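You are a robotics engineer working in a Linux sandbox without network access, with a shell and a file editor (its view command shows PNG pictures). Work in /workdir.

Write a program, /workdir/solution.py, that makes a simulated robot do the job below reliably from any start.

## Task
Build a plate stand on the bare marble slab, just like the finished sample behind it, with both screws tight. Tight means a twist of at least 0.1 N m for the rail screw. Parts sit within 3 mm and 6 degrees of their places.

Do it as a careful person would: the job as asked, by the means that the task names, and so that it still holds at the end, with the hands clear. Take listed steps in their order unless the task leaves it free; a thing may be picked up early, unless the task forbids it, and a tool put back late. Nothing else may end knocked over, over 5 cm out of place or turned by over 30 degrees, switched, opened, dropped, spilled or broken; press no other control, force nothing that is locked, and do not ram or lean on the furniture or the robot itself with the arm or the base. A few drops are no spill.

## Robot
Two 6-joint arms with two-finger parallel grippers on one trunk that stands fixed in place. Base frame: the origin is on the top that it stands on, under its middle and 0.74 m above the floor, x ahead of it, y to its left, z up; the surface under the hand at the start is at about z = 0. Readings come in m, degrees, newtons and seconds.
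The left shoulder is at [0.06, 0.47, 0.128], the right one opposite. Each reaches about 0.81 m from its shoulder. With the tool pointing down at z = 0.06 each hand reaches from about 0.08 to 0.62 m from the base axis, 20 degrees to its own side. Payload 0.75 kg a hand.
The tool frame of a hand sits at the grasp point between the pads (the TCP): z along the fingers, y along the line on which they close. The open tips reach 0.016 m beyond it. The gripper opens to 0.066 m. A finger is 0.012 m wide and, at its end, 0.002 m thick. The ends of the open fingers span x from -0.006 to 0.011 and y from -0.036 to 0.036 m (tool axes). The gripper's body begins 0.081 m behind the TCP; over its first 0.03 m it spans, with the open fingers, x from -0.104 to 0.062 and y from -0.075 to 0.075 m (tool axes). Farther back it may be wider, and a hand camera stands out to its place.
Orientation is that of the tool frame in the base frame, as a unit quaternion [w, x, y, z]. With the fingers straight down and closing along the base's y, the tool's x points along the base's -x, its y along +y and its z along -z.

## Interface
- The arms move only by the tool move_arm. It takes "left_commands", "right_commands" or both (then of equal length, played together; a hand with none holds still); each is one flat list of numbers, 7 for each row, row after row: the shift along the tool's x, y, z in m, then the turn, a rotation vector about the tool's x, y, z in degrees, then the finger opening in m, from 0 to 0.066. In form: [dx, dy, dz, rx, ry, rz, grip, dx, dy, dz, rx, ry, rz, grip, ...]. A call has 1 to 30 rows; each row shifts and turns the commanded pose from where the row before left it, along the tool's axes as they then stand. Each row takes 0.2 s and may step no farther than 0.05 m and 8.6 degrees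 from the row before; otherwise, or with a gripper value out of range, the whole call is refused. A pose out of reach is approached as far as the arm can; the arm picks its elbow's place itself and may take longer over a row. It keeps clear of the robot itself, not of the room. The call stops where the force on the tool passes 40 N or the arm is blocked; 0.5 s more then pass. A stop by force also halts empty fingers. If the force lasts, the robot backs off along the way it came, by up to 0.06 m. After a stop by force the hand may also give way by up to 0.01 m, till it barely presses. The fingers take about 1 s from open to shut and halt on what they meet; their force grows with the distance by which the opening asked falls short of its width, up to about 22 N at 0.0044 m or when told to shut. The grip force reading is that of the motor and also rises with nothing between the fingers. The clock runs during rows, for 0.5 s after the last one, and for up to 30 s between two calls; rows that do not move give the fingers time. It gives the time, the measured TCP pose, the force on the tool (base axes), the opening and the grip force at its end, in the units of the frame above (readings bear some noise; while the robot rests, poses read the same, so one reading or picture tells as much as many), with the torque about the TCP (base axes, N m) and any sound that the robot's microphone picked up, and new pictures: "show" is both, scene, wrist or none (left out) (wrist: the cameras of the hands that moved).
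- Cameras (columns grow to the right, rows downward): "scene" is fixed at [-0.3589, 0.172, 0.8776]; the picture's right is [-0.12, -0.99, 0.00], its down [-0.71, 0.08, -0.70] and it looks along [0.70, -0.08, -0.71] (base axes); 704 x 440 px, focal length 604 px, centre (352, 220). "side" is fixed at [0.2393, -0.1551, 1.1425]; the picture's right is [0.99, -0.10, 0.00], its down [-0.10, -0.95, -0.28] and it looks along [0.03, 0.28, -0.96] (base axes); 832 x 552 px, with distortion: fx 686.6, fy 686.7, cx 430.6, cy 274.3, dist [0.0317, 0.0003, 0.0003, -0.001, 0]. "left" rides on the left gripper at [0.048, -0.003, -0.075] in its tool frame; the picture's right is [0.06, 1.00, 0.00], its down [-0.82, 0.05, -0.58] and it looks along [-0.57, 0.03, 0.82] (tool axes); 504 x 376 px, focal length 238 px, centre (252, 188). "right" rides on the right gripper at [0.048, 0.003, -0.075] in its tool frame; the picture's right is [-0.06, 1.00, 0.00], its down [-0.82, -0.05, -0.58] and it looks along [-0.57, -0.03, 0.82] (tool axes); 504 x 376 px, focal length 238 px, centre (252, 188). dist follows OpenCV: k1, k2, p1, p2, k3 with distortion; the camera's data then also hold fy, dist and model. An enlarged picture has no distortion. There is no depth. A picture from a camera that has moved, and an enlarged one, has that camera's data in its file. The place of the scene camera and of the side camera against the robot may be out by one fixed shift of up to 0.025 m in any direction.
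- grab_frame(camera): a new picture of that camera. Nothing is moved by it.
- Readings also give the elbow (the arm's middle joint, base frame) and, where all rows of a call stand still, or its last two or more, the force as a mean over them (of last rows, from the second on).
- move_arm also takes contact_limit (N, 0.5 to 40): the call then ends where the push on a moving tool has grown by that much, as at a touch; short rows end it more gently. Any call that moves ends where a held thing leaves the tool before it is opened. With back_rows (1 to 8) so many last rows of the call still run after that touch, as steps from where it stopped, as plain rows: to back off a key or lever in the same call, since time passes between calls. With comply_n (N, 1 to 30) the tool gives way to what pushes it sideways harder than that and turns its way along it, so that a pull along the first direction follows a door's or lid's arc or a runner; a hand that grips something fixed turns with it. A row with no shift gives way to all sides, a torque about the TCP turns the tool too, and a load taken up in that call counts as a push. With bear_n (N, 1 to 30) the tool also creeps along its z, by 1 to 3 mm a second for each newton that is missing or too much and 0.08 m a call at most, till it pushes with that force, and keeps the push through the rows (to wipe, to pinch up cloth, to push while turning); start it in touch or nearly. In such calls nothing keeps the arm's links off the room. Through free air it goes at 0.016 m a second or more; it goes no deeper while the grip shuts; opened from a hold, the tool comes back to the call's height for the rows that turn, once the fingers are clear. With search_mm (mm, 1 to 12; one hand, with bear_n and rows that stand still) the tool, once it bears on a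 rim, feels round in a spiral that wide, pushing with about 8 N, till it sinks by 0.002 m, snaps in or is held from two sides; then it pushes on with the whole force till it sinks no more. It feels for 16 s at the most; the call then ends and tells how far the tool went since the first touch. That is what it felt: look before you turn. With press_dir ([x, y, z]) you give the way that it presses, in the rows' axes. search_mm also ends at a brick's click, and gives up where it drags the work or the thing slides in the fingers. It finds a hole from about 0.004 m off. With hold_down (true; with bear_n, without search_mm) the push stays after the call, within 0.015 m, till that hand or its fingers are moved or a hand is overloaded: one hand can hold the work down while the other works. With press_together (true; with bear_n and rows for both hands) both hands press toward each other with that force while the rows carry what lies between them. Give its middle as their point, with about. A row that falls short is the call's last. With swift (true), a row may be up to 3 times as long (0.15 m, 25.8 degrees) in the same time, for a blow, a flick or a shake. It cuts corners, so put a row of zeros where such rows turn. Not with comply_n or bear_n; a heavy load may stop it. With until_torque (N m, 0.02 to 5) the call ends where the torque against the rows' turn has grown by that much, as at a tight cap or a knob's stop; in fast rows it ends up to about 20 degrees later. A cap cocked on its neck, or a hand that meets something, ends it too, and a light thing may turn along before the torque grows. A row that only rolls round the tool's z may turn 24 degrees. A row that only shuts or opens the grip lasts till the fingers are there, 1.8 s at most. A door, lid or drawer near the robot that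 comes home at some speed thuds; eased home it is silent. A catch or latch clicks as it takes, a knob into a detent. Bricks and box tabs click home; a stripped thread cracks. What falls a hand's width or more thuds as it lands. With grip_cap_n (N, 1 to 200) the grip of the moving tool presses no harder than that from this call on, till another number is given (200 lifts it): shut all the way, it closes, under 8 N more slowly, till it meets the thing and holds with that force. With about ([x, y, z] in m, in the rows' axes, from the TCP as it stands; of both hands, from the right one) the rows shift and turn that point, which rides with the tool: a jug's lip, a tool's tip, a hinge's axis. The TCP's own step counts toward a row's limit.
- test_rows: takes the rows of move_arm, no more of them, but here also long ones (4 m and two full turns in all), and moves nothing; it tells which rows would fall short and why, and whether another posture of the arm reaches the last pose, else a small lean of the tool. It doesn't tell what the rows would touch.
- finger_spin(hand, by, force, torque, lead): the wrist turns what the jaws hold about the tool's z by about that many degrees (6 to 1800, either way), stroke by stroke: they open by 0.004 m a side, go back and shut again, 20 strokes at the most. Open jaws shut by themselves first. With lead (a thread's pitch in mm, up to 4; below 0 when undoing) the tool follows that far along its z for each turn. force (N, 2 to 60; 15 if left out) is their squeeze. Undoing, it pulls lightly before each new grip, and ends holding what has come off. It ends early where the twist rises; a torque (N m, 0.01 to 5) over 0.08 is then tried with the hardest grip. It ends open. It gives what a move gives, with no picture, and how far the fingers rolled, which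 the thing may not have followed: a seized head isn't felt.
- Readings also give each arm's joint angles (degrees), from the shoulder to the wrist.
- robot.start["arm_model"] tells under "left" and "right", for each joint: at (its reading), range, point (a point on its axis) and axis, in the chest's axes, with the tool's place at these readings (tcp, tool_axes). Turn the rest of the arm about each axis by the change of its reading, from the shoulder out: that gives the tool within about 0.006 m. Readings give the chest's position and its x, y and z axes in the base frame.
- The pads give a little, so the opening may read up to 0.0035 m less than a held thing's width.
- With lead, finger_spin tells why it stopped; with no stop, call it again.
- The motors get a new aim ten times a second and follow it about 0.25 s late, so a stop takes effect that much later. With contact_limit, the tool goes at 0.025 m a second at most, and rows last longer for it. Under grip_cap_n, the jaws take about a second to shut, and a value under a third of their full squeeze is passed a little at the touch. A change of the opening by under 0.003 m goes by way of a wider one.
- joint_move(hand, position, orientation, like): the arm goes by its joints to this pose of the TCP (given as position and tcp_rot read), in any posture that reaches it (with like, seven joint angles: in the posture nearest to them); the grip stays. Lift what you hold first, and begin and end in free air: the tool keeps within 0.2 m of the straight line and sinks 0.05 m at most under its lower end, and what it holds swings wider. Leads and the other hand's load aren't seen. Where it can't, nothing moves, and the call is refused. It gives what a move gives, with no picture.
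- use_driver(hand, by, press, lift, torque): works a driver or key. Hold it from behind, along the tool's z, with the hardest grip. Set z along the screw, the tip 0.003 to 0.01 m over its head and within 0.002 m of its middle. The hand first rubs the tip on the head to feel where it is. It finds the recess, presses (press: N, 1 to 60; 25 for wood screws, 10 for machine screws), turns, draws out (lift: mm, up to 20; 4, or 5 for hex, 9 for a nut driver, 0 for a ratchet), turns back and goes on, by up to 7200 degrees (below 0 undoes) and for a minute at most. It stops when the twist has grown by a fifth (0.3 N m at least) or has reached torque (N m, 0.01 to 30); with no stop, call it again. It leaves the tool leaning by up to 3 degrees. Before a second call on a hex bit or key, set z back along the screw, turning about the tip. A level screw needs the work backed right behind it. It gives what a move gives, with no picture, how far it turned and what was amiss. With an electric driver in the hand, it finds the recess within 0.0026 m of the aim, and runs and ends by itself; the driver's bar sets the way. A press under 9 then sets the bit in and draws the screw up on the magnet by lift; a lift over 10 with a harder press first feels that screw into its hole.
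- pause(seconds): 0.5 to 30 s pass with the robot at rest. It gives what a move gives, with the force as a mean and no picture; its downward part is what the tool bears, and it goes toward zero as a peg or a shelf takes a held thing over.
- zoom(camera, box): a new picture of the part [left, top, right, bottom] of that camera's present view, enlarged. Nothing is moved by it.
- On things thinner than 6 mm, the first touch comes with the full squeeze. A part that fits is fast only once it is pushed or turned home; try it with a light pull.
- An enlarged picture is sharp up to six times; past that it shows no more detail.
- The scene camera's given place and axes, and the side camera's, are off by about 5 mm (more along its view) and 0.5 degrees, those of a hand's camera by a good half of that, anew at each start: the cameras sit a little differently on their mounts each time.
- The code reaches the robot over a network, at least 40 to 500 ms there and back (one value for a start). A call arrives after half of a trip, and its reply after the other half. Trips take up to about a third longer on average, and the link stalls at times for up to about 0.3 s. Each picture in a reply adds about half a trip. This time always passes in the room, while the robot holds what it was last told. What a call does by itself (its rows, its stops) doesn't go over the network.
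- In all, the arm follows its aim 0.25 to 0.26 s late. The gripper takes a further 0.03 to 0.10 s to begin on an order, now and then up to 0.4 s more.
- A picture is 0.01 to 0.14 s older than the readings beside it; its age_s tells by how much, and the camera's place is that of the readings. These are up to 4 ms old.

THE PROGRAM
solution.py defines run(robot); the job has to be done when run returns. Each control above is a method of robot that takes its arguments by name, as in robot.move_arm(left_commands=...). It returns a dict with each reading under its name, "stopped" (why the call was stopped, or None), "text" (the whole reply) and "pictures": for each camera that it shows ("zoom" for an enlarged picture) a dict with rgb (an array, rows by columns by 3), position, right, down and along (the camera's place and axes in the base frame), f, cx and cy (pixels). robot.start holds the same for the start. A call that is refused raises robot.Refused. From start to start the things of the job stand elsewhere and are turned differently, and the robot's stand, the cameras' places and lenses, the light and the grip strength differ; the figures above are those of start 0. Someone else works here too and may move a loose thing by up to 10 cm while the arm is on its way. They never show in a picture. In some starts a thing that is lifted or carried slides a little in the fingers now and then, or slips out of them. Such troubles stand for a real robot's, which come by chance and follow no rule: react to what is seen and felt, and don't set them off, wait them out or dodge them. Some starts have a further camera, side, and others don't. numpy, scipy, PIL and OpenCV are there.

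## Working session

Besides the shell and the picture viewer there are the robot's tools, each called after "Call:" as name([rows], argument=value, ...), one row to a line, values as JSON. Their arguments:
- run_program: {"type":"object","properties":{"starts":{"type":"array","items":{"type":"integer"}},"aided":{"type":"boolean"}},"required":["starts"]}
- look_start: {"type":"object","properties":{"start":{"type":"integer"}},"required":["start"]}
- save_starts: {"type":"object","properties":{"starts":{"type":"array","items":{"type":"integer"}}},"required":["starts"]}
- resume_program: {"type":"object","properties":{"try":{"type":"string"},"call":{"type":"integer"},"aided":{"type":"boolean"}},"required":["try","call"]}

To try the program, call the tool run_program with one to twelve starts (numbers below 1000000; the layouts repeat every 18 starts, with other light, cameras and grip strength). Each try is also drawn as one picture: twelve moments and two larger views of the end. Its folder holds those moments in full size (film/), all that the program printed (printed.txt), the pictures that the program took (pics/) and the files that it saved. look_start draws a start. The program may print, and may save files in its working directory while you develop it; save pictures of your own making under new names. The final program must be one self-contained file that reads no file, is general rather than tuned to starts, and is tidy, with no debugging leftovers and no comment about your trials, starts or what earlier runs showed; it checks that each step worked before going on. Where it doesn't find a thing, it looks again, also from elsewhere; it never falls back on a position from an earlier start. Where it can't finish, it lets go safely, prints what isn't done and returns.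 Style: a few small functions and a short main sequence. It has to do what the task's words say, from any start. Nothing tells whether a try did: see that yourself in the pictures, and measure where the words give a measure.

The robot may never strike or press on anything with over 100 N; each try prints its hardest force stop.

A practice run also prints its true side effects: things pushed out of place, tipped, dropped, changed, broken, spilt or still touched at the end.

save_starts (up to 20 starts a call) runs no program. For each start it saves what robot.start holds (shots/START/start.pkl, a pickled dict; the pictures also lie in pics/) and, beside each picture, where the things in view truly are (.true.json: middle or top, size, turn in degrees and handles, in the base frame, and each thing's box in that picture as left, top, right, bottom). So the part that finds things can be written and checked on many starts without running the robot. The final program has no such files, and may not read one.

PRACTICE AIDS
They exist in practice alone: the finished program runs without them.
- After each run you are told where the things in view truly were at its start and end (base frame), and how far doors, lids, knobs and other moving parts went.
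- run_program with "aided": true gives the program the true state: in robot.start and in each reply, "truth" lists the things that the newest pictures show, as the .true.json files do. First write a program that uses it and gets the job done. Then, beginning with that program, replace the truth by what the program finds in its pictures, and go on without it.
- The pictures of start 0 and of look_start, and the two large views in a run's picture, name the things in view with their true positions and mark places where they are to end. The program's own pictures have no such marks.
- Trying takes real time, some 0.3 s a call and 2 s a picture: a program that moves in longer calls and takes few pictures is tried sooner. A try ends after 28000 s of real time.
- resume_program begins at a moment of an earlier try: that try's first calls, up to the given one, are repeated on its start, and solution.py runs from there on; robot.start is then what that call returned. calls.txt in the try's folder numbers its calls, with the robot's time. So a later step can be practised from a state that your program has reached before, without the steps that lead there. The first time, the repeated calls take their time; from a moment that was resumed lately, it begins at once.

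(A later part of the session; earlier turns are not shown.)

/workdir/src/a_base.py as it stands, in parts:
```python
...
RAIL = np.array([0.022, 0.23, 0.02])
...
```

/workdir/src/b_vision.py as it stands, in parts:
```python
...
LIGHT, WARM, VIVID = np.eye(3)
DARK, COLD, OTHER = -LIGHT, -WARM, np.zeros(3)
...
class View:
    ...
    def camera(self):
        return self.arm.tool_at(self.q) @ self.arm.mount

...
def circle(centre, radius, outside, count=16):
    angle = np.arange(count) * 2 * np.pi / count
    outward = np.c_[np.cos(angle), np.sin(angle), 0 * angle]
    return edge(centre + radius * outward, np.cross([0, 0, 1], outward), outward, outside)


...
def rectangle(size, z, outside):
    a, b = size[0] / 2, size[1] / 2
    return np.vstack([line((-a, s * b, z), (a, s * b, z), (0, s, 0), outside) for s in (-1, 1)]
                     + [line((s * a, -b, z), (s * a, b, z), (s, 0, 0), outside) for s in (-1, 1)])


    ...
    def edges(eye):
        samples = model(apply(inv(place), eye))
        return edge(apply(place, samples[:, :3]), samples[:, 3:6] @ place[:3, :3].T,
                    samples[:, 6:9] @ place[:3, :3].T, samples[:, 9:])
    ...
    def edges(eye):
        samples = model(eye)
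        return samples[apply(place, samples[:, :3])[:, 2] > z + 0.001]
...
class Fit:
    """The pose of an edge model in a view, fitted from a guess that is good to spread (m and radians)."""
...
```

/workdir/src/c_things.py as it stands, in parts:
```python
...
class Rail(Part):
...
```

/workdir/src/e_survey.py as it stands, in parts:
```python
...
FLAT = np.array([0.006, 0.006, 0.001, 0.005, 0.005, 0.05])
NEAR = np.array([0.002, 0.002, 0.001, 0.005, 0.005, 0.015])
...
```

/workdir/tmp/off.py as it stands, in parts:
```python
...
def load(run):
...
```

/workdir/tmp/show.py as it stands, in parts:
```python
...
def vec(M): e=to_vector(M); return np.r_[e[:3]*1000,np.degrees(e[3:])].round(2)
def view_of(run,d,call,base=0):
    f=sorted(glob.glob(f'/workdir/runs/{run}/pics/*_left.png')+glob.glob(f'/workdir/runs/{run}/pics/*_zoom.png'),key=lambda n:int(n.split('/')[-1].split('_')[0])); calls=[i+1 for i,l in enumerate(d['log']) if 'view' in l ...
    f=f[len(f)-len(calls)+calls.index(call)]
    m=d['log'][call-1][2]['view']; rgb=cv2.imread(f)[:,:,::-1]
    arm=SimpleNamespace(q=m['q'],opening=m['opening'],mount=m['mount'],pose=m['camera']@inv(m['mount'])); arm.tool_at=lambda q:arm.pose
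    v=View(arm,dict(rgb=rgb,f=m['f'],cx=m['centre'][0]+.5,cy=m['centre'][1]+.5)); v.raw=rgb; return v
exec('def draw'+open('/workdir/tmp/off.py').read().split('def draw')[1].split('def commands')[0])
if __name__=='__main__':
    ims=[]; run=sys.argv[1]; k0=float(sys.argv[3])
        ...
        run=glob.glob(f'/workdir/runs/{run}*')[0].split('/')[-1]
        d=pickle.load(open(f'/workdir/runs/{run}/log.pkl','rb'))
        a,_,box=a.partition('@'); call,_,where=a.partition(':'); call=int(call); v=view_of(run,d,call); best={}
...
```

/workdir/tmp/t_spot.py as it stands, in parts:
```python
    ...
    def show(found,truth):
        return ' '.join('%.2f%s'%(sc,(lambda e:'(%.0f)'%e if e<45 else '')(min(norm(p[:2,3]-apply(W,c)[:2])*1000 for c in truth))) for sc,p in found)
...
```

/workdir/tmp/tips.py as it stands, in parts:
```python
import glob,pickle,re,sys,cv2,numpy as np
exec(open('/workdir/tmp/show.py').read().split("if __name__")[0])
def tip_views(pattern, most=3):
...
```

View /workdir/tmp/a.png

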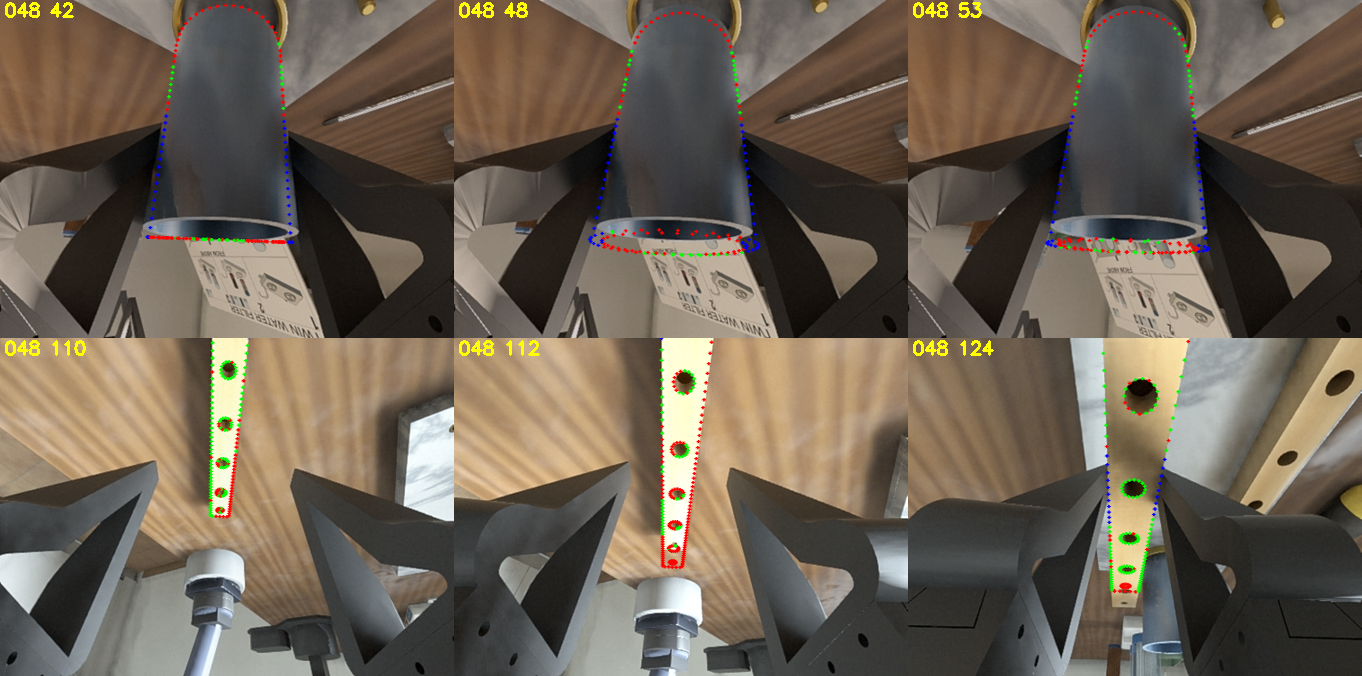

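```bash
cd /workdir; sed -n '/=== mount peg 6/,/=== mount peg 7/p' runs/048_start17/trace.txt | cut -c1-170 | head -60; sed -n '/=== mount peg 13/,/=== mount peg 14/p' runs/048_start4/trace.txt | cut -c1-170 | head -60
```

```text
477 === mount peg 6
478    grip [1] spin 15 q [  2.8  -9.  127.   13.5  58.7 -77.4]
480    refit block 288 0.70 [-1.2 -0.4  0.3  0.  -0.   0.6]
480    sight peg 54 0.78 [24.  35.9  5.8 -0.   0.   0. ] true [347. 413.] z[  6. 111.] tilt 0 yaw 91.0
485    holding op 8.6 32.7
489    refit rail 34 0.81 [ 0.2  0.2  0.1 -0.  -0.   0.1]
489    in hand True 50 0.85 [ 0.5  0.7 -0.1  0.3 -0.2 -0. ] [23.6  0.5 87.1] true [392.  -8.] z[ 62. 167.] tilt 1 yaw 90.0
491      to [ 0. -0. 10.] at [ 1.8 -1.4 15. ] F [9.5, -11.8, 3.3] op 8.6
491    lower False 15.0
493    refit rail 35 0.88 [-0.   0.   0.1 -0.  -0.  -0.1]
493    in hand True 47 0.80 [-0.1  0.1 -0.   0.1  0.   0. ] [23.8  0.4 87.2] true [393.  -9.] z[ 52. 158.] tilt 1 yaw 90.0
495      to [-0.  0. 10.] at [ 2.5 -1.4 15. ] F [8.8, -11.7, 4.5] op 8.6
495    lower False 15.0
497    refit rail 34 0.85 [-0.1  0.1  0.2 -0.  -0.   0.1]
497    in hand True 50 0.85 [-0.1  0.   0.   0.   0.   0. ] [23.8  0.3 87.1] true [394.  -9.] z[ 52. 158.] tilt 1 yaw 90.0
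499      to [ 0.  -0.4 10. ] at [ 2.6 -1.5 14.7] F [9.0, -10.4, 5.8] op 8.6
499    lower False 14.7
501    refit rail 30 0.73 [ 0.  -0.1  0.3 -0.  -0.  -0.2]
501    in hand True 42 0.71 [-0.1  0.5 -0.   0.3  0.1 -0. ] [24.3  0.1 87. ] true [393.  -9.] z[ 53. 158.] tilt 1 yaw 90.0
503      to [ 0.3  0.4 10. ] at [ 0.6 -0.7 13.8] F [5.2, -7.9, 0.6] op 8.6
503    lower False 13.8
505    refit rail 35 0.90 [ 0.  -0.1  0.3 -0.  -0.   0.1]
505    in hand True 45 0.76 [-0.1  0.4  0.   0.2  0.1  0. ] [24.6  0.1 86.9] true [392.  -8.] z[ 50. 155.] tilt 1 yaw 90.0
507      to [-0.7 -0.1 10. ] at [ 1.7 -2.8 13.5] F [-4.6, 5.5, 4.6] op 8.6
507    lower False 13.5
509    refit rail 37 0.88 [-0.1  0.1  0.2 -0.  -0.   0. ]
509    in hand True 44 0.75 [ 0.1  1.5  0.2  1.  -0.  -0. ] [26.   0.1 86.3] true [392. -10.] z[ 53. 158.] tilt 1 yaw 92.0
511      to [ 0.7 -0.4 10. ] at [ 2.5 -2.5 14.8] F [6.8, -9.1, 8.1] op 8.6
511    lower False 14.8
513    refit rail 36 0.88 [ 0.   0.1  0.3 -0.  -0.   0. ]
513    in hand True 52 0.88 [-0.   1.3  0.3  0.7  0.  -0. ] [27.2  0.1 85.7] true [393.  -9.] z[ 54. 159.] tilt 1 yaw 92.0
515      to [-0.2  0.9 10. ] at [-0.1 -0.1 12.8] F [9.4, -13.4, 1.1] op 8.6
515    lower False 12.8
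517    refit rail 24 0.62 [-0.1 -0.1  0.3 -0.  -0.  -0. ]
517    in hand True 39 0.66 [-0.   0.8 -0.2  0.5  0.   0. ] [27.4  0.  83.6] true [392.  -7.] z[ 50. 155.] tilt 1 yaw 92.0
519      to [-0.5 -0.9 10. ] at [ 1.8 -2.2 16.5] F [6.9, -7.7, 7.1] op 8.6
519    lower False 16.5
521    refit rail 38 0.88 [-0.1 -0.2  0.1  0.  -0.   0.1]
521    in hand True 41 0.69 [-0.3  1.7 -0.2  1.3  0.2  0. ] [29.1 -0.3 83.3] true [392.  -9.] z[ 56. 161.] tilt 1 yaw 93.0
523      to [ 1.   0.4 10. ] at [ 1.9 -2.3 16.2] F [1.9, -4.1, 9.8] op 8.6
523    lower False 16.2
525    refit rail 36 0.90 [ 0.2  0.3  0.1 -0.   0.  -0.1]
525    in hand True 45 0.76 [-0.4  2.6 -0.1  1.8  0.2  0. ] [31.6 -0.7 82.7] true [393.  -9.] z[ 52. 157.] tilt 1 yaw 94.0
527      to [-1.   0.4 10. ] at [-0.5  0.9 11.9] F [7.6, -9.5, -0.2] op 8.6
528      to [-1.   0.4  4.5] at [-0.1  0.3  6.4] F [1.2, -1.7, 1.0] op 8.6
529      to [-1.   0.4 -1. ] at [-0.3 -0.1  1.7] F [0.4, -0.8, 4.4] op 8.6
529    lower True 1.7
533    refit rail 26 0.67 [-0.2  0.1  0.2 -0.  -0.   0. ]
533    sight peg 52 0.75 [-0.1 -0.5 -0.2  0.2  0.7 -0. ] true [392.  -8.] z[ 23. 128.] tilt 0 yaw 94.0
533 === mount peg 7
686 === mount peg 13
687    grip [2] spin 15 q [ 32.9  -7.  132.9  -0.1  54.1 -43.1]
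691    refit block 161 0.87 [-1.2 -0.2  1.5  0.  -0.   0.5]
691    sight peg 37 0.86 [-24.1 -36.    6.2  -0.   -0.    0. ] true [285. 341.] z[ 6. 71.] tilt 0 yaw 91.0
696    holding op 8.6 33.3
700    refit rail 49 0.89 [ 0.3 -0.3  0.4  0.  -0.   0.1]
700    in hand True 20 0.80 [-0.1  0.5 -0.4  0.  -0.   0. ] [ 5.7 -0.1 47.9] true [307.  69.] z[ 59. 124.] tilt 0 yaw 92.0
702      to [ 0.  0. 10.] at [ 1.  -0.9 14.3] F [1.6, -3.0, 12.7] op 8.6
702    lower False 14.3
704    refit rail 48 0.89 [-0.2  0.1  0.4  0.  -0.  -0. ]
704    in hand True 19 0.70 [-0.2  1.3  0.3  1.7  0.1  0. ] [ 7.1 -0.3 47.7] true [310.  66.] z[ 53. 118.] tilt 2 yaw 92.0
706      to [ 0. -0. 10.] at [ 0.1 -1.1 14.4] F [0.7, -1.9, 12.0] op 8.6
706    lower False 14.4
708    refit rail 47 0.90 [ 0.  -0.1  0.4  0.  -0.  -0. ]
708    in hand True 21 0.66 [0.  6.1 0.  6.9 0.  0. ] [13.2 -0.3 47.5] true [309.  66.] z[ 52. 117.] tilt 2 yaw 92.0
710      to [ 0.  -0.4 10. ] at [ 0.6 -2.3 15.1] F [-0.7, 0.4, 10.2] op 8.6
710    lower False 15.1
712    refit rail 38 0.84 [-0.2  0.2  0.3  0.  -0.  -0. ]
712    in hand True 14 0.47 [-0.2 -3.3  0.  -3.8  0.   0. ] [ 9.9 -0.5 48. ] true [310.  63.] z[ 54. 119.] tilt 3 yaw 93.0
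714      to [ 0.3  0.4 10. ] at [ 0.7 -0.4 13.8] F [0.3, -1.6, 9.4] op 8.6
714    lower False 13.8
716    refit rail 42 0.86 [ 0.2  0.   0.4  0.  -0.  -0.1]
716    in hand True 18 0.60 [ 0.2 -0.2  0.  -0.3 -0.1 -0. ] [ 9.7 -0.3 48. ] true [309.  66.] z[ 53. 118.] tilt 1 yaw 93.0
718      to [-0.7 -0.1 10. ] at [ 0.3 -1.1 14.1] F [-2.9, 4.2, 7.1] op 8.6
718    lower False 14.1
720    refit rail 37 0.77 [ 0.1 -0.3  0.4  0.  -0.   0.1]
720    in hand True 20 0.65 [-0.   0.7  0.1  0.7  0.   0. ] [10.4 -0.3 47.9] true [309.  66.] z[ 53. 118.] tilt 2 yaw 93.0
722      to [ 0.7 -0.4 10. ] at [ 0.4 -0.9 14.1] F [0.1, 0.2, 10.9] op 8.6
722    lower False 14.1
724    refit rail 42 0.88 [-0.1  0.2  0.3  0.  -0.  -0.1]
724    in hand True 21 0.64 [-0.   7.1  1.2  8.9  0.   0. ] [17.4 -0.3 46.1] true [309.  66.] z[ 53. 119.] tilt 3 yaw 93.0
726      to [-0.2  0.9 10. ] at [ 0.4 -2.  15.2] F [0.1, -1.5, 12.1] op 8.6
726    lower False 15.2
728    refit rail 30 0.75 [ 0.1 -0.1  0.3  0.  -0.  -0. ]
728    in hand True 24 0.75 [-0.1 -4.   0.  -4.7  0.  -0. ] [13.5 -0.4 47. ] true [310.  63.] z[ 55. 121.] tilt 3 yaw 93.0
730      to [-0.5 -0.9 10. ] at [ 1.  -3.2 14.7] F [-1.0, 3.0, 8.8] op 8.6
730    lower False 14.7
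732    refit rail 30 0.68 [-0.1  0.1  0.2  0.  -0.  -0.1]
732    in hand True 26 0.79 [ 0.1  2.6  0.3  3.4 -0.1  0. ] [16.  -0.3 46.3] true [310.  63.] z[ 53. 118.] tilt 6 yaw 93.0
734      to [ 1.   0.4 10. ] at [ 1.5 -2.  14. ] F [0.3, -2.6, 12.6] op 8.6
734    lower False 14.0
736    refit rail 25 0.66 [ 0.2 -0.3  0.2  0.  -0.   0.2]
736    in hand True 23 0.72 [-0.1  1.7  0.2  1.9  0.   0. ] [17.5 -0.4 45.8] true [311.  65.] z[ 52. 118.] tilt 5 yaw 93.0
738      to [-1.   0.4 10. ] at [-0.2 -0.2 10.2] F [0.1, 0.0, 3.1] op 8.6
739      to [-1.   0.4  4.5] at [-0.1 -0.1  5.3] F [1.0, -0.2, 3.3] op 8.6
740      to [-1.   0.4 -1. ] at [0.1 0.  2.1] F [-0.2, 1.7, 6.4] op 8.6
740    lower True 2.1
744    refit rail 49 0.66 [ 0.1  0.   0.5  0.1 -0.   0.1]
744    sight peg 31 0.72 [ 0.1 -0.2  0.1 -0.2 -0.2 -0. ] true [308.  68.] z[23. 88.] tilt 0 yaw 94.0
744 === mount peg 14
```

```bash
cd /workdir; sed -n '/=== take_driver/,/=== mount peg 5/p' runs/048_start2/trace.txt | cut -c1-170 | grep -v "zoom" | awk '/push tip/{n++; if(n%9!=1)next} {print}' | head -120; awk '$1>=500 && $1<=522' runs/048_start0/trace.txt | cut -c1-170
```

```text
302 === take_driver
308 survey screwdriver [496.2 -27.5  14.3]
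309    grip [1] spin 0 q [ 43.4  51.7  53.9  24.9  46.6 -45.1]
312    refit screwdriver 149 0.59 [ 0.1  0.4 -0.2 -0.   0.   0. ]
314    refit screwdriver 122 0.55 [ 0.2 -0.3 -0.  -0.   0.  -0. ]
319    holding op 32.8 20.4
319 === swing_upright
325 === drive
330    tip scores ['1.70', '0.26']
335    tip scores ['1.70', '0.26']
335    tip [ -4.5  11.5 167. ] true [229.  81.] z[ 50. 258.] tilt 85 yaw -11.0
338    refit rail 60 0.90 [ 0.6  0.5 -0.3 -0.   0.   0. ]
342    touch 0.4 aside -15.0 miss [ 2.2 -2.5  0. ] true [390. 135.] z[10. 42.] tilt 0 yaw -69.0
343    gauged [ -4.6  11.5 167.4]
353    touch 0.2 aside 0 miss [ 2.  -0.3  0. ] true [390. 135.] z[10. 42.] tilt 0 yaw -69.0
354      push tip [ 1.1  0.1 -0.3] z 37.6 q5 127 Mz 0.04 op 31.4
363      push tip [ 2.6  2.6 -0.2] z 37.6 q5 83 Mz 0.01 op 31.4
372      push tip [ 1.8  2.1 -0.4] z 37.4 q5 39 Mz -0.01 op 31.4
381      push tip [ 3.8  3.4 -0.7] z 37.2 q5 -6 Mz 0.03 op 31.4
390      push tip [ 4.7  4.4 -1.2] z 36.6 q5 -52 Mz 0.09 op 31.4
399      push tip [ 1.9  0.9 -1.6] z 36.2 q5 -99 Mz -0.03 op 31.4
413    tip scores ['1.31', '0.22']
418    tip scores ['1.30', '0.17']
418    tip [-12.    3.2 167.4] true [227.  80.] z[ 43. 250.] tilt 81 yaw -39.0
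422    refit rail 57 0.81 [-0.   0.2 -0.2 -0.  -0.   0.1]
426    touch 0.8 aside -15.0 miss [ 0.3 -1.1  0. ] true [390. 135.] z[10. 42.] tilt 0 yaw -69.0
427    gauged [-12.2   3.3 168.2]
431    touch -0.2 aside 0 miss [ 0.9 -0.8  0. ] true [390. 135.] z[10. 42.] tilt 0 yaw -69.0
432      push tip [ 0.8 -1.1  0. ] z 37.6 q5 128 Mz 0.01 op 31.4
441      push tip [0.3 0.9 0.1] z 37.7 q5 84 Mz 0.02 op 31.4
450      push tip [-0.9 -1.   0.2] z 37.8 q5 39 Mz 0.02 op 31.4
459      push tip [-1.9 -2.2 -0. ] z 37.6 q5 -8 Mz -0.03 op 31.4
468      push tip [-3.8 -2.6 -0.1] z 37.5 q5 -54 Mz -0.01 op 31.4
477      push tip [-2.  -1.2 -0.5] z 37.1 q5 -100 Mz -0.05 op 31.4
491    tip scores ['0.53', '0.16']
496    tip scores ['0.41', '0.12']
501    tip scores ['0.39', '0.16']
506    tip scores ['0.38', '0.16']
506 TROUBLE in find_tip : the tip of the screwdriver is not seen
509 === put_back
509    rest [-0.   1.7  0.  -0.   0.  -0. ] slid 1.7
518 === take_driver
525 survey screwdriver [501.7 -23.1  14. ]
526    grip [1] spin 0 q [ 42.6  52.   53.2  25.4  47.4 -46.2]
529    refit screwdriver 160 0.64 [-0.   0.2 -0.2  0.  -0.   0.2]
531    refit screwdriver 119 0.54 [ 0.3  0.7  0.5 -0.1  0.  -0.2]
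536    holding op 32.8 19.7
536 === swing_upright
542 === drive
547    tip scores ['2.12', '0.37']
552    tip scores ['2.12', '0.20']
552    tip [ -2.3   3.7 168.1] true [225.  79.] z[ 48. 255.] tilt 84 yaw -35.0
556    refit rail 53 0.80 [ 0.2  0.2 -0.2 -0.  -0.   0. ]
560    touch 0.6 aside -15.0 miss [ 0.8 -2.7  0. ] true [390. 135.] z[10. 42.] tilt 0 yaw -70.0
561    gauged [ -2.4   3.8 168.7]
568    touch 4.3 aside 0 miss [ 0.6 -0.6  0. ] true [390. 135.] z[10. 42.] tilt 0 yaw -70.0
569      push tip [ 0.  -0.1 -0.1] z 41.9 q5 127 Mz 0.01 op 31.4
578      push tip [-1.1  0.1 -0.2] z 41.8 q5 83 Mz 0.05 op 31.4
587      push tip [-0.7  0.4 -0.2] z 41.8 q5 38 Mz 0.02 op 31.4
596      push tip [-0.7  2.4 -0.4] z 41.6 q5 -7 Mz 0.03 op 31.4
605      push tip [-1.   1.  -1.6] z 40.4 q5 -52 Mz -0.01 op 31.4
614      push tip [-1.1  1.6 -2. ] z 40.0 q5 -98 Mz 0.0 op 31.4
628    tip scores ['2.02', '0.34']
633    tip scores ['2.02', '0.24']
633    tip [ -1.7   4.5 168.7] true [226.  79.] z[ 52. 259.] tilt 84 yaw -33.0
636    refit rail 52 0.79 [-0.3 -0.  -0.2 -0.  -0.  -0.1]
640    touch 0.1 aside -15.0 miss [ 0.4 -2.7  0. ] true [390. 135.] z[10. 42.] tilt 0 yaw -80.0
641    gauged [ -1.8   4.5 168.8]
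644    touch 3.8 aside 0 miss [-0.7 -0.1  0. ] true [390. 135.] z[10. 42.] tilt 0 yaw -80.0
645      push tip [-1.1  0.2 -0.2] z 41.3 q5 127 Mz 0.04 op 31.4
654      push tip [-1.   0.9 -1.7] z 39.9 q5 83 Mz 0.0 op 31.4
663      push tip [-0.9  0.7 -1.7] z 39.9 q5 38 Mz 0.05 op 31.4
672      push tip [-0.6  0.9 -1.8] z 39.8 q5 -7 Mz 0.05 op 31.4
681      push tip [-0.7  1.4 -2.7] z 38.8 q5 -52 Mz 0.04 op 31.4
689 === drive
694    tip scores ['1.67', '0.21']
699    tip scores ['1.67', '0.19']
699    tip [ -3.3   5.2 168.8] true [226.  79.] z[ 49. 256.] tilt 84 yaw -30.0
703    refit rail 53 0.80 [-3.3  0.2 -0.1 -0.  -0.   0.9]
707    touch -0.1 aside -15.0 miss [ 0.5 -0.5  0. ] true [301. 135.] z[10. 42.] tilt 0 yaw 71.0
708    gauged [ -3.2   5.2 168.6]
711    touch 2.1 aside 0 miss [-0.7 -0.9  0. ] true [301. 135.] z[10. 42.] tilt 0 yaw 71.0
713      push tip [-0.9  0.9 -0.8] z 39.2 q5 122 Mz 0.05 op 31.4
722      push tip [-0.   0.6 -0.8] z 39.2 q5 78 Mz 0.14 op 31.4
728 === put_back
728    rest [-0.   1.8  0.  -0.   0.  -0. ] slid 1.8
742 survey screwdriver [501.  -24.3  13.8]
742 === mount peg 5
503 survey screwdriver [485.5 -51.9  13.6]
503 === mount peg 5
504    grip [0] spin 0 q [ -6.7 -31.3 148.2  28.1  63.1 -96.5]
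507    refit block 324 0.61 [-0.   1.1  0.8 -0.1 -0.1 -0.4]
507    sight peg 62 0.90 [24.  72.   6.3 -0.2 -0.  -0. ] true [245. 416.] z[  6. 111.] tilt 0 yaw 104.0
510 TROUBLE in fetch : the fingers met something beside the peg
514 === mount peg 5
515    grip [0] spin 60 q [ 18.2 -46.5 155.6  -0.3  45.6   1.1]
517    refit block 317 0.79 [-0.7  0.2  0.1  0.  -0.   0.1]
517    sight peg 54 0.79 [23.9 71.8  6.6 -0.3 -0.3  0. ] true [245. 416.] z[  6. 111.] tilt 0 yaw 104.0
522    holding op 8.8 21.8
```

```bash
cd /workdir; for r in runs/0[2-4]*_start*; do l=$(grep -h "calls" $r/printed.txt 2>/dev/null | tail -1); case "$l" in *p[0-9]*|*r[0-9]*) echo "$(basename $r) $l" | cut -c1-120;; esac; done | sort -t_ -k2.6n | tail -60
```

```text
021_start0 b1 !81 r1 r1 !116 !132 !149 !165 | 165 calls 307 s
022_start0 b2 r1 r1 !121 !128 !155 s1 !239 !244 !249 !254 | 254 calls 577 s
023_start0 b1 r1 r1 !303 !446 s1 !703 s1 p1 p6 !924 !931 | 943 calls 2541 s
048_start0 b1 r2 r1 s1 w8 s1 w8 + + T + T !510 p3 p1 p1 p1 p2 p1 p7 p1 p1 p1 | 766 calls 1982 s
036_start1 b1 r1 r1 s1 s1 !160 !161 | 161 calls 349 s
048_start1 b1 r1 r2 s1 w8 s1 w8 + T + T p2 p4 p1 p5 p1 p4 p1 p2 p1 p1 | 722 calls 1900 s
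023_start2 !32 b1 r1 r1 !152 !179 !205 !217 | 217 calls 480 s
026_start2 b1 r1 r1 !111 !147 !173 !201 | 201 calls 423 s
048_start2 b1 r2 r1 s1 w8 s1 w8 + + !506 + + T + T p2 p2 p1 p2 p1 p2 p4 p2 p1 p1 | 987 calls 3303 s
036_start3 b1 r7 r4 s1 s1 !270 !337 T !468 !527 T p1 p1 p1 p1 p1 p1 p1 p1 p3 p1 | 767 calls 1842 s
022_start4 b1 r1 r10 !164 !170 !177 !184 | 184 calls 431 s
023_start4 b1 r1 r1 !137 !149 !161 !173 | 173 calls 366 s
026_start4 b1 r1 r1 !134 !162 !180 !187 | 187 calls 414 s
048_start4 b1 r2 r7 s1 w8 s1 w8 + T + T p4 p1 p1 p2 p1 p7 p1 p7 p10 p2 | 773 calls 2295 s
036_start5 !34 b1 r1 r7 s1 s1 !302 T !389 T p1 p5 p1 p1 p1 p1 p1 p1 p2 p1 | 645 calls 1537 s
036_start6 !33 b1 r1 !108 r1 s1 s1 !235 !282 !329 !376 !423 | 423 calls 952 s
044_start6 b12 r4 r1 s1 !258 w0 s1 !362 w0 + !422 T + !448 T p5 p5 p1 p5 p1 p2 p5 p4 p2 p5 | 777 calls 2133 s
026_start7 !49 b2 r1 r1 !129 s1 !150 !176 !182 s1 | 233 calls 417 s
044_start7 b1 r1 r1 s1 !194 w0 s1 w10 + !387 !409 !417 !451 !485 !519 !553 | 558 calls 1242 s
036_start8 b1 r3 r1 s1 s2 !346 T !457 !486 !512 !542 !552 | 552 calls 1469 s
022_start9 b1 r15 r4 !207 !223 !243 !247 | 247 calls 618 s
023_start9 b1 r3 r1 !286 !439 s1 !702 s2 p3 p1 p1 p1 p1 !1007 !1050 !1093 !1136 | 1136 calls 3036 s
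026_start9 b1 r1 r9 s1 s1 | 233 calls 512 s
044_start9 b1 r5 !202 r1 s1 !307 w0 s1 !415 w0 !487 !551 !614 !678 + !768 !831 | 845 calls 2390 s
048_start9 b1 r2 r1 s1 w8 s1 w8 + T + T p1 p3 p1 p1 p1 !575 !611 !647 !683 !719 !755 | 760 calls 1874 s
036_start10 b2 r3 r1 s1 s1 !246 !335 !430 !509 !561 | 561 calls 1123 s
048_start10 b1 r4 r1 s1 w8 s1 w8 + T + T p1 p3 p1 p1 p1 p5 p2 p1 p1 p1 | 673 calls 1918 s
036_start11 b2 r7 r2 s1 s2 !268 !286 !419 T !509 T !512 !514 !516 | 516 calls 1420 s
036_start12 b1 r1 r1 s1 s1 !220 !442 !515 T !606 T p2 p1 p3 p1 p1 p1 p1 p1 p3 p1 | 853 calls 2235 s
023_start13 b1 !68 r1 r9 !210 !222 !233 !244 | 244 calls 489 s
026_start13 b1 r6 r1 s1 s2 | 225 calls 430 s
036_start13 b2 r1 r5 s1 s1 !201 !243 !354 T !500 T p2 p1 p1 p3 p1 p2 p7 p1 p2 p1 | 774 calls 1973 s
036_start14 b1 !70 !79 r1 r3 s1 s1 !256 !353 !493 T !552 T p1 p2 p1 p1 p1 p1 p7 p2 p1 p7 | 835 calls 2002 s
048_start15 !31 b2 r2 !203 !246 !254 !262 !270 !278 | 289 calls 795 s
048_start16 b2 r5 r2 s1 w8 s1 w8 !342 !343 !359 !360 + T + T p2 p1 p1 p1 p1 p1 p3 p2 p5 p2 | 748 calls 1965 s
048_start17 b1 r1 r5 s1 w8 s1 w8 + T + T p5 p10 p2 p5 p7 p7 p7 p4 p4 p8 | 847 calls 2502 s
```

```bash
cd /workdir; cat > tmp/pol.py <<'EOF'
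exec(open('/workdir/tmp/show.py').read().split("if __name__")[0])
import collections
rail=Rail(None,None); N=len(rail.edges(None))
def model(side,hole): 
    e=np.vstack([rectangle(RAIL,RAIL[2],side),*(circle((0,y,RAIL[2]),r,hole) for y,r in Rail.holes)]); return lambda eye:e
opts={'C/W':model(COLD,WARM),'D/L':model(DARK,LIGHT),'C/L':model(COLD,LIGHT),'CD/LW':model(COLD+DARK/2,LIGHT/2+WARM/2),'O/L':model(OTHER,LIGHT),'C.5D/L':model(COLD+DARK/2,LIGHT)}
res=collections.defaultdict(list)
for run in sorted(glob.glob('runs/048_*')+glob.glob('runs/036_*')):
    name=run.split('/')[-1]; d=pickle.load(open(run+'/log.pkl','rb')); seen=set(); k=0
    for f in d['fits']:
        if len(f['edges'])!=N or f['call'] in seen or 'survey' in f['where'] or 'inspect' in f['where']: continue
        seen.add(f['call']); kind=f['where']
        if 'locate' not in kind:
            k+=1
            if k%5: continue
        v=view_of(name,d,f['call'])
        if f.get('clear') is not None: v.clear=np.unpackbits(f['clear'])[:v.clear.size].reshape(v.clear.shape)
        fits=[Fit(v,m,v.camera@f['guess'],FLAT if 'locate' in kind else NEAR) for m in opts.values()]
        res['table' if 'locate' in kind else 'slab'].append((name,f['call'],[x.share for x in fits],[vec(inv(fits[0].placed)@x.placed)[:3] for x in fits]))
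print(list(opts))
for kind,r in res.items():
    s=np.array([x[2] for x in r]); dv=np.array([x[3] for x in r]); print(kind,len(r),'mean',s.mean(0),'5%',np.percentile(s,5,axis=0),'min',s.min(0)); print(' bias',dv.mean(0).tolist().__repr__()[:0],dv.mean(0).ravel(),'\n sd',dv.std(0).ravel())
    for x in sorted(r,key=lambda x:min(x[2]))[:8]: print('  ',x[0],x[1],np.round(x[2],2))
EOF
python3 tmp/pol.py
```

```text
['C/W', 'D/L', 'C/L', 'CD/LW', 'O/L', 'C.5D/L']
table 78 mean [0.89 0.92 0.9  0.91 0.91 0.91] 5% [0.81 0.88 0.84 0.86 0.87 0.87] min [0.31 0.86 0.54 0.84 0.83 0.85]
 bias  [ 0.    0.    0.   -0.01 -0.    0.04 -0.   -0.01 -0.01 -0.01 -0.    0.01 -0.01  0.02  0.25 -0.01 -0.01  0.01] 
 sd [0.   0.   0.   0.04 0.06 0.09 0.03 0.06 0.08 0.04 0.03 0.07 0.04 0.19 0.11 0.04 0.04 0.06]
   048_start15 112 [0.31 0.89 0.54 0.86 0.93 0.88]
   048_start15 110 [0.63 0.92 0.73 0.9  0.89 0.91]
   036_start14 55 [0.71 0.95 0.85 0.92 0.95 0.94]
   036_start14 57 [0.76 0.97 0.86 0.9  0.92 0.93]
   036_start11 118 [0.81 0.88 0.86 0.86 0.89 0.85]
   036_start12 54 [0.83 0.87 0.86 0.87 0.89 0.88]
   036_start5 105 [0.83 0.91 0.86 0.86 0.89 0.87]
   048_start2 90 [0.84 0.88 0.83 0.84 0.83 0.87]
slab 126 mean [0.84 0.82 0.85 0.86 0.86 0.86] 5% [0.71 0.64 0.73 0.74 0.77 0.74] min [0.5  0.49 0.5  0.55 0.57 0.55]
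 bias  [ 0.    0.    0.    0.02  0.01  0.02 -0.    0.01  0.01  0.01  0.01  0.02 -0.    0.07  0.23  0.01  0.01  0.02] 
 sd [0.   0.   0.   0.06 0.06 0.1  0.02 0.05 0.06 0.04 0.05 0.07 0.05 0.11 0.11 0.04 0.05 0.07]
   048_start17 845 [0.76 0.49 0.76 0.76 0.78 0.76]
   048_start16 746 [0.5  0.6  0.5  0.55 0.57 0.55]
   036_start12 851 [0.73 0.61 0.73 0.72 0.71 0.72]
   048_start17 699 [0.93 0.61 0.91 0.91 0.87 0.91]
   048_start17 517 [0.62 0.9  0.72 0.82 0.79 0.87]
   048_start2 963 [0.81 0.63 0.8  0.71 0.76 0.75]
   048_start1 689 [0.71 0.63 0.78 0.92 0.78 0.86]
   036_start12 756 [0.76 0.64 0.78 0.79 0.85 0.82]
```

```bash
cd /workdir; wc -l src/*.py; cat src/a_base.py
```

```text
  280 src/a_base.py
  237 src/b_vision.py
  192 src/c_things.py
  108 src/d_motion.py
  122 src/e_survey.py
  193 src/f_parts.py
  230 src/g_driver.py
   70 src/h_job.py
 1432 total
"""Builds the plate stand with the left arm, guided by that hand's camera."""
from contextlib import suppress
from copy import copy
from itertools import product
from types import SimpleNamespace

import cv2
import numpy as np
from numpy.linalg import inv, norm
from scipy.ndimage import map_coordinates
from scipy.optimize import least_squares
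from scipy.spatial import cKDTree
from scipy.spatial.transform import Rotation

# Sizes in m. Poses are 4 x 4 matrices; the frame of a part lies in the middle of its underside.
OPEN, PAD, TIP = 0.066, 0.004, 0.016
SLAB = np.array([0.15, 0.31, 0.018])
RAIL = np.array([0.022, 0.23, 0.02])
RAIL_X, RAIL_Y, RAIL_END = (-0.042, 0.042), 0.03, 0.104
PEG_HOLES = np.arange(-2, 3) * 0.038
RING_Y = -0.1213


class Trouble(Exception):
    """A step did not work."""


# ---------------------------------------------------------------- geometry

def pose(position=(0, 0, 0), rotation=np.eye(3)):
    matrix = np.eye(4)
    matrix[:3, :3], matrix[:3, 3] = rotation, position
    return matrix


def shift(x=0.0, y=0.0, z=0.0):
    return pose((x, y, z))


def turn(axis, angle):
    """A rotation by an angle in radians about axis 0, 1 or 2."""
    i, j = (axis + 1) % 3, (axis + 2) % 3
    matrix = np.eye(4)
    matrix[i, i] = matrix[j, j] = np.cos(angle)
    matrix[j, i], matrix[i, j] = np.sin(angle), -np.sin(angle)
    return matrix


def from_vector(vector):
    return pose(vector[:3], Rotation.from_rotvec(vector[3:]).as_matrix())


def to_vector(matrix):
    return np.r_[matrix[:3, 3], Rotation.from_matrix(matrix[:3, :3]).as_rotvec()]


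def apply(matrix, points):
    return np.asarray(points) @ matrix[:3, :3].T + matrix[:3, 3]


def heading(matrix):
    return np.arctan2(matrix[1, 0], matrix[0, 0])


def on_table(x, y, yaw):
    return shift(x, y) @ turn(2, yaw)


def tool_pose(position, yaw, pitch=0.0, roll=0.0):
    """Fingers down, facing yaw, their tips swung that way by pitch (degrees)."""
    yaw, pitch, roll = np.radians([yaw, pitch, roll])
    return pose(position) @ turn(2, yaw) @ turn(1, -pitch) @ turn(0, roll) @ turn(1, np.pi)


# ---------------------------------------------------------------- arm

SHOULDER = np.array([0.06, 0.47, 0.1279])
UPPER_ARM, FOREARM, HAND = np.array([0.05955, 0, 0.3]), 0.3, 0.1998
JOINT_LOW = np.radians([-170, -98, 22, -170, 12, -168])
JOINT_HIGH = np.radians([170, 66, 172, 170, 121, 168])


def link_frames(q):
    base = pose(SHOULDER) @ turn(2, -q[0])
    upper = base @ turn(1, q[1])
    elbow = upper @ pose(UPPER_ARM) @ turn(1, q[2] - np.pi / 2)
    forearm = elbow @ shift(FOREARM) @ turn(0, -q[3])
    wrist = forearm @ turn(1, q[4])
    tool = wrist @ turn(0, -q[5]) @ shift(HAND) @ turn(1, np.pi / 2)
    return base, upper, elbow, forearm, wrist, tool


def forward(q):
    return link_frames(q)[-1]


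def joint_axes(q):
    frames = link_frames(q)
    axes = [sign * f[:3, k] for f, k, sign in zip(frames, (2, 1, 1, 0, 1, 2), (-1, 1, 1, -1, 1, -1))]
    return np.array(axes), np.array([f[:3, 3] for f in frames])


def inverse(tool):
    """The joint angles for a tool pose, or None where it is out of reach."""
    x, y, z = tool[:3, 3] - HAND * tool[:3, 2] - SHOULDER
    span, upper = norm([x, y, z]), norm(UPPER_ARM)
    if not 0.05 < span < upper + FOREARM:
        return None
    crank = np.arctan2(UPPER_ARM[0], UPPER_ARM[2])
    q0 = -np.arctan2(y, x)
    q1 = np.arctan2(np.hypot(x, y), z) - np.arccos((upper**2 + span**2 - FOREARM**2) / (2 * upper * span)) - crank
    q2 = crank + np.pi - np.arccos((upper**2 + FOREARM**2 - span**2) / (2 * upper * FOREARM))
    w = turn(1, np.pi / 2 - q1 - q2) @ turn(2, q0) @ tool @ turn(1, -np.pi / 2)
    q = np.array([q0, q1, q2, -np.arctan2(w[1, 0], -w[2, 0]), np.arccos(w[0, 0]), -np.arctan2(w[0, 1], w[0, 2])])
    return q if np.all((JOINT_LOW < q) & (q < JOINT_HIGH)) else None


def joint_lag(q, push=0.0):
    """How far each joint hangs behind its aim under gravity and a downward push, and how far more friction holds it."""
    axes, points = joint_axes(q)
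    loads = ((7.84, (points[1] + points[2]) / 2, 1), (7.84, (points[2] + points[3]) / 2, 2),
             (8.82, 0.55 * points[3] + 0.45 * points[5], 5), (-push, points[5], 5))
    torque = sum((np.cross(at - points, [0, 0, -weight]) * axes).sum(1) * (np.arange(6) <= last)
                 for weight, at, last in loads)
    sag = -np.radians([0, 0.145, 0.14, 0.5, 0.5, 0]) * torque
    return sag, np.radians([0.2, 0.17 + 0.085 * abs(torque[1]), 0.5, 0.2, 0.3, 0.18])


def read_tool(reply, hand="left"):
    w, x, y, z = reply[hand + "_tcp_rot"]
    return pose(reply[hand + "_position"], Rotation.from_quat([x, y, z, w]).as_matrix())


def read_joints(reply):
    """The joint angles, sharpened by the finer reading of the tool's pose."""
    q = np.radians(np.delete(reply["left_joint angles"], 2))
    axes, points = joint_axes(q)
    read, reckoned = read_tool(reply), forward(q)
    slopes = np.vstack([np.cross(axes, points[5] - points).T, axes.T, np.eye(6)])
    error = np.r_[read[:3, 3] - reckoned[:3, 3], to_vector(read @ inv(reckoned))[3:], np.zeros(6)]
    weight = 1 / np.repeat([1e-4, 7e-4, 5e-4, 5e-4], 3)
    return q + np.linalg.lstsq(slopes * weight[:, None], error * weight, rcond=None)[0]


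def row(start, end, grip):
    step = to_vector(inv(start) @ end)
    return [*map(float, step[:3]), *map(float, np.degrees(step[3:])), float(grip)]


class Arm:
    """The left arm. Its poses are true ones: the readings, corrected by the calibrated joint offsets."""

    def __init__(self, robot):
        self.robot, self.stand, self.offsets, self.grip = robot, np.eye(4), np.zeros(6), OPEN
        self.trim = np.zeros((2, 6))
        self.take(robot.start)
        picture = robot.start["pictures"]["left"]
        axes = Rotation.from_matrix(np.array([picture[k] for k in ("right", "down", "along")]).T)
        self.mount = inv(forward(self.q)) @ pose(picture["position"], axes.as_matrix())
        self.anchor()

    def take(self, reply):
        self.reply, self.q, self.opening = reply, read_joints(reply), reply["left_opening"]

    def tool_at(self, q):
        return self.stand @ forward(q + self.offsets)

    @property
    def pose(self):
        return self.tool_at(self.q)

    @property
    def roll(self):
        return np.degrees(self.q[5])

    def joints(self, tool):
        q = inverse(inv(self.stand) @ tool)
        if q is None:
            raise Trouble("a pose is out of reach")
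        return q - self.offsets

    def rows(self, aims):
        chain = [forward(q) for q in [self.aim, *aims]]
        return [value for a, b in zip(chain, chain[1:]) for value in row(a, b, self.grip)]

    def play(self, aims, **options):
        """Sends the motors through a list of joint aims."""
        for batch in (aims[first:first + 30] for first in range(0, len(aims), 30)):
            self.take(self.robot.move_arm(left_commands=self.rows(batch), **options))
            self.aim = batch[-1]
            if self.reply["stopped"] or "out of reach" in self.reply["text"]:
                self.aim, self.anchored = self.q + joint_lag(self.q)[0], False
                raise Trouble(self.reply["stopped"] or "a pose is out of reach")

    def anchor(self):
        """Tells the motors an absolute aim, here in free air, so that later rows start from a known pose."""
        self.aim, self.anchored = self.q + joint_lag(self.q)[0], True
        tool = forward(self.aim)
        x, y, z, w = map(float, Rotation.from_matrix(tool[:3, :3]).as_quat())
        self.take(self.robot.joint_move(hand="left", position=tool[:3, 3].tolist(), orientation=[w, x, y, z],
                                        like=self.reply["left_joint angles"]))

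    def follow(self, tools, pace=1.0, free=True, push=0.0, **options):
        """Moves through tool poses, making up for sag and friction; what is left over in free air is learned."""
        aims, before = [self.aim], self.q
        for q in map(self.joints, tools):
            sag, friction = joint_lag(q, push)
            way = np.clip((q - before) / np.radians(0.1), -1, 1)
            blend = np.array([1 - way, 1 + way]) / 2
            aims.append(q + sag + friction * way + (blend * self.trim).sum(0))
            before = q
        self.play(timed(aims, pace), **options)
        if free and self.anchored:
            self.trim += 0.25 * blend * np.clip(q - self.q, -0.01, 0.01)

    def move(self, tool, pace=1.0, free=True, push=0.0):
        self.follow(straight(self.pose, tool), pace, free, push)

    def sweep(self, start, end):
        """Poses on the way from one to another, with the joints turning evenly."""
        start, end = self.joints(start), self.joints(end)
        return [self.tool_at(q) for q in np.linspace(start, end, int(np.degrees(abs(end - start).max()) / 3) + 3)]

    def can_reach(self, tools):
        """Whether the robot's own body lets the hand go to the first pose and on through the others."""
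        way = self.sweep(self.pose, tools[0])
        aims = [self.joints(tool) for tool in way[1::len(way) // 12 + 1] + list(tools)]
        return "every row is in reach" in self.robot.test_rows(left_commands=self.rows(aims))["text"]

    def miss(self, tool, point):
        return apply(self.pose, point) - apply(tool, point)

    def fingers(self, grip):
        self.grip = grip
        self.play([self.aim] * 2)

    def look(self):
        self.play([self.aim], show="wrist")
        return View(self, self.reply["pictures"]["left"])

    def zoom(self, view, point):
        """A close-up of the part of a view round a point."""
        half = np.array([100, 75])
        middle = np.clip(view.pixels(apply(inv(view.camera), point)), half, view.bright.shape[::-1] - half)
        box = [int(side) for side in np.r_[middle - half, middle + half]]
        return View(self, self.robot.zoom(camera="left", box=box)["pictures"]["zoom"])


def straight(start, end):
    """Poses along the straight line from one pose to another."""
    step = to_vector(inv(start) @ end)
    count = int(max(norm(step[:3]) / 0.02, norm(step[3:]) / 0.1)) + 1
    return [start @ from_vector(step * k / count) for k in range(1, count + 1)]


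def timed(aims, pace):
    """Resamples a joint path into rows that start and end gently."""
    tools = [forward(q) for q in aims]
    steps = np.array([to_vector(inv(a) @ b) for a, b in zip(tools, tools[1:])])
    cost = np.maximum(norm(steps[:, :3], axis=1) / 0.042, norm(steps[:, 3:], axis=1) / np.radians(7.2)) / pace
    along = np.r_[0, np.cumsum(cost + 1e-6)]
    count = int(along[-1]) + 3
    speed = np.minimum(np.minimum(np.arange(1, count + 1), np.arange(count, 0, -1)), 3)
    while along[-1] * speed.max() > speed.sum():
        speed = np.insert(speed, len(speed) // 2, 3)
    marks = np.cumsum(speed) / speed.sum() * along[-1]
    return list(np.array([np.interp(marks, along, joint) for joint in np.array(aims).T]).T)


def park_right_arm(robot):
    """Takes the right hand to its own side. An arm that is overstretched and won't fold is raised there instead."""
    reply = robot.start
    for position, orientation, like in (([0.33, -0.45, 0.26], [0, 0, 1, 0], [0, 0, 0, 90, 0, 90, 0]),
                                        ([0.434, -0.47, 0.545], [0.3827, 0, 0.9239, 0], [0, 15, 0, 4, 0, 116, 0])):
        if reply["right_position"][1] > -0.35:
            reply = robot.joint_move(hand="right", position=position, orientation=orientation, like=like)
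    if reply["right_position"][1] > -0.35:
        raise Trouble("the right hand is in the way")
```

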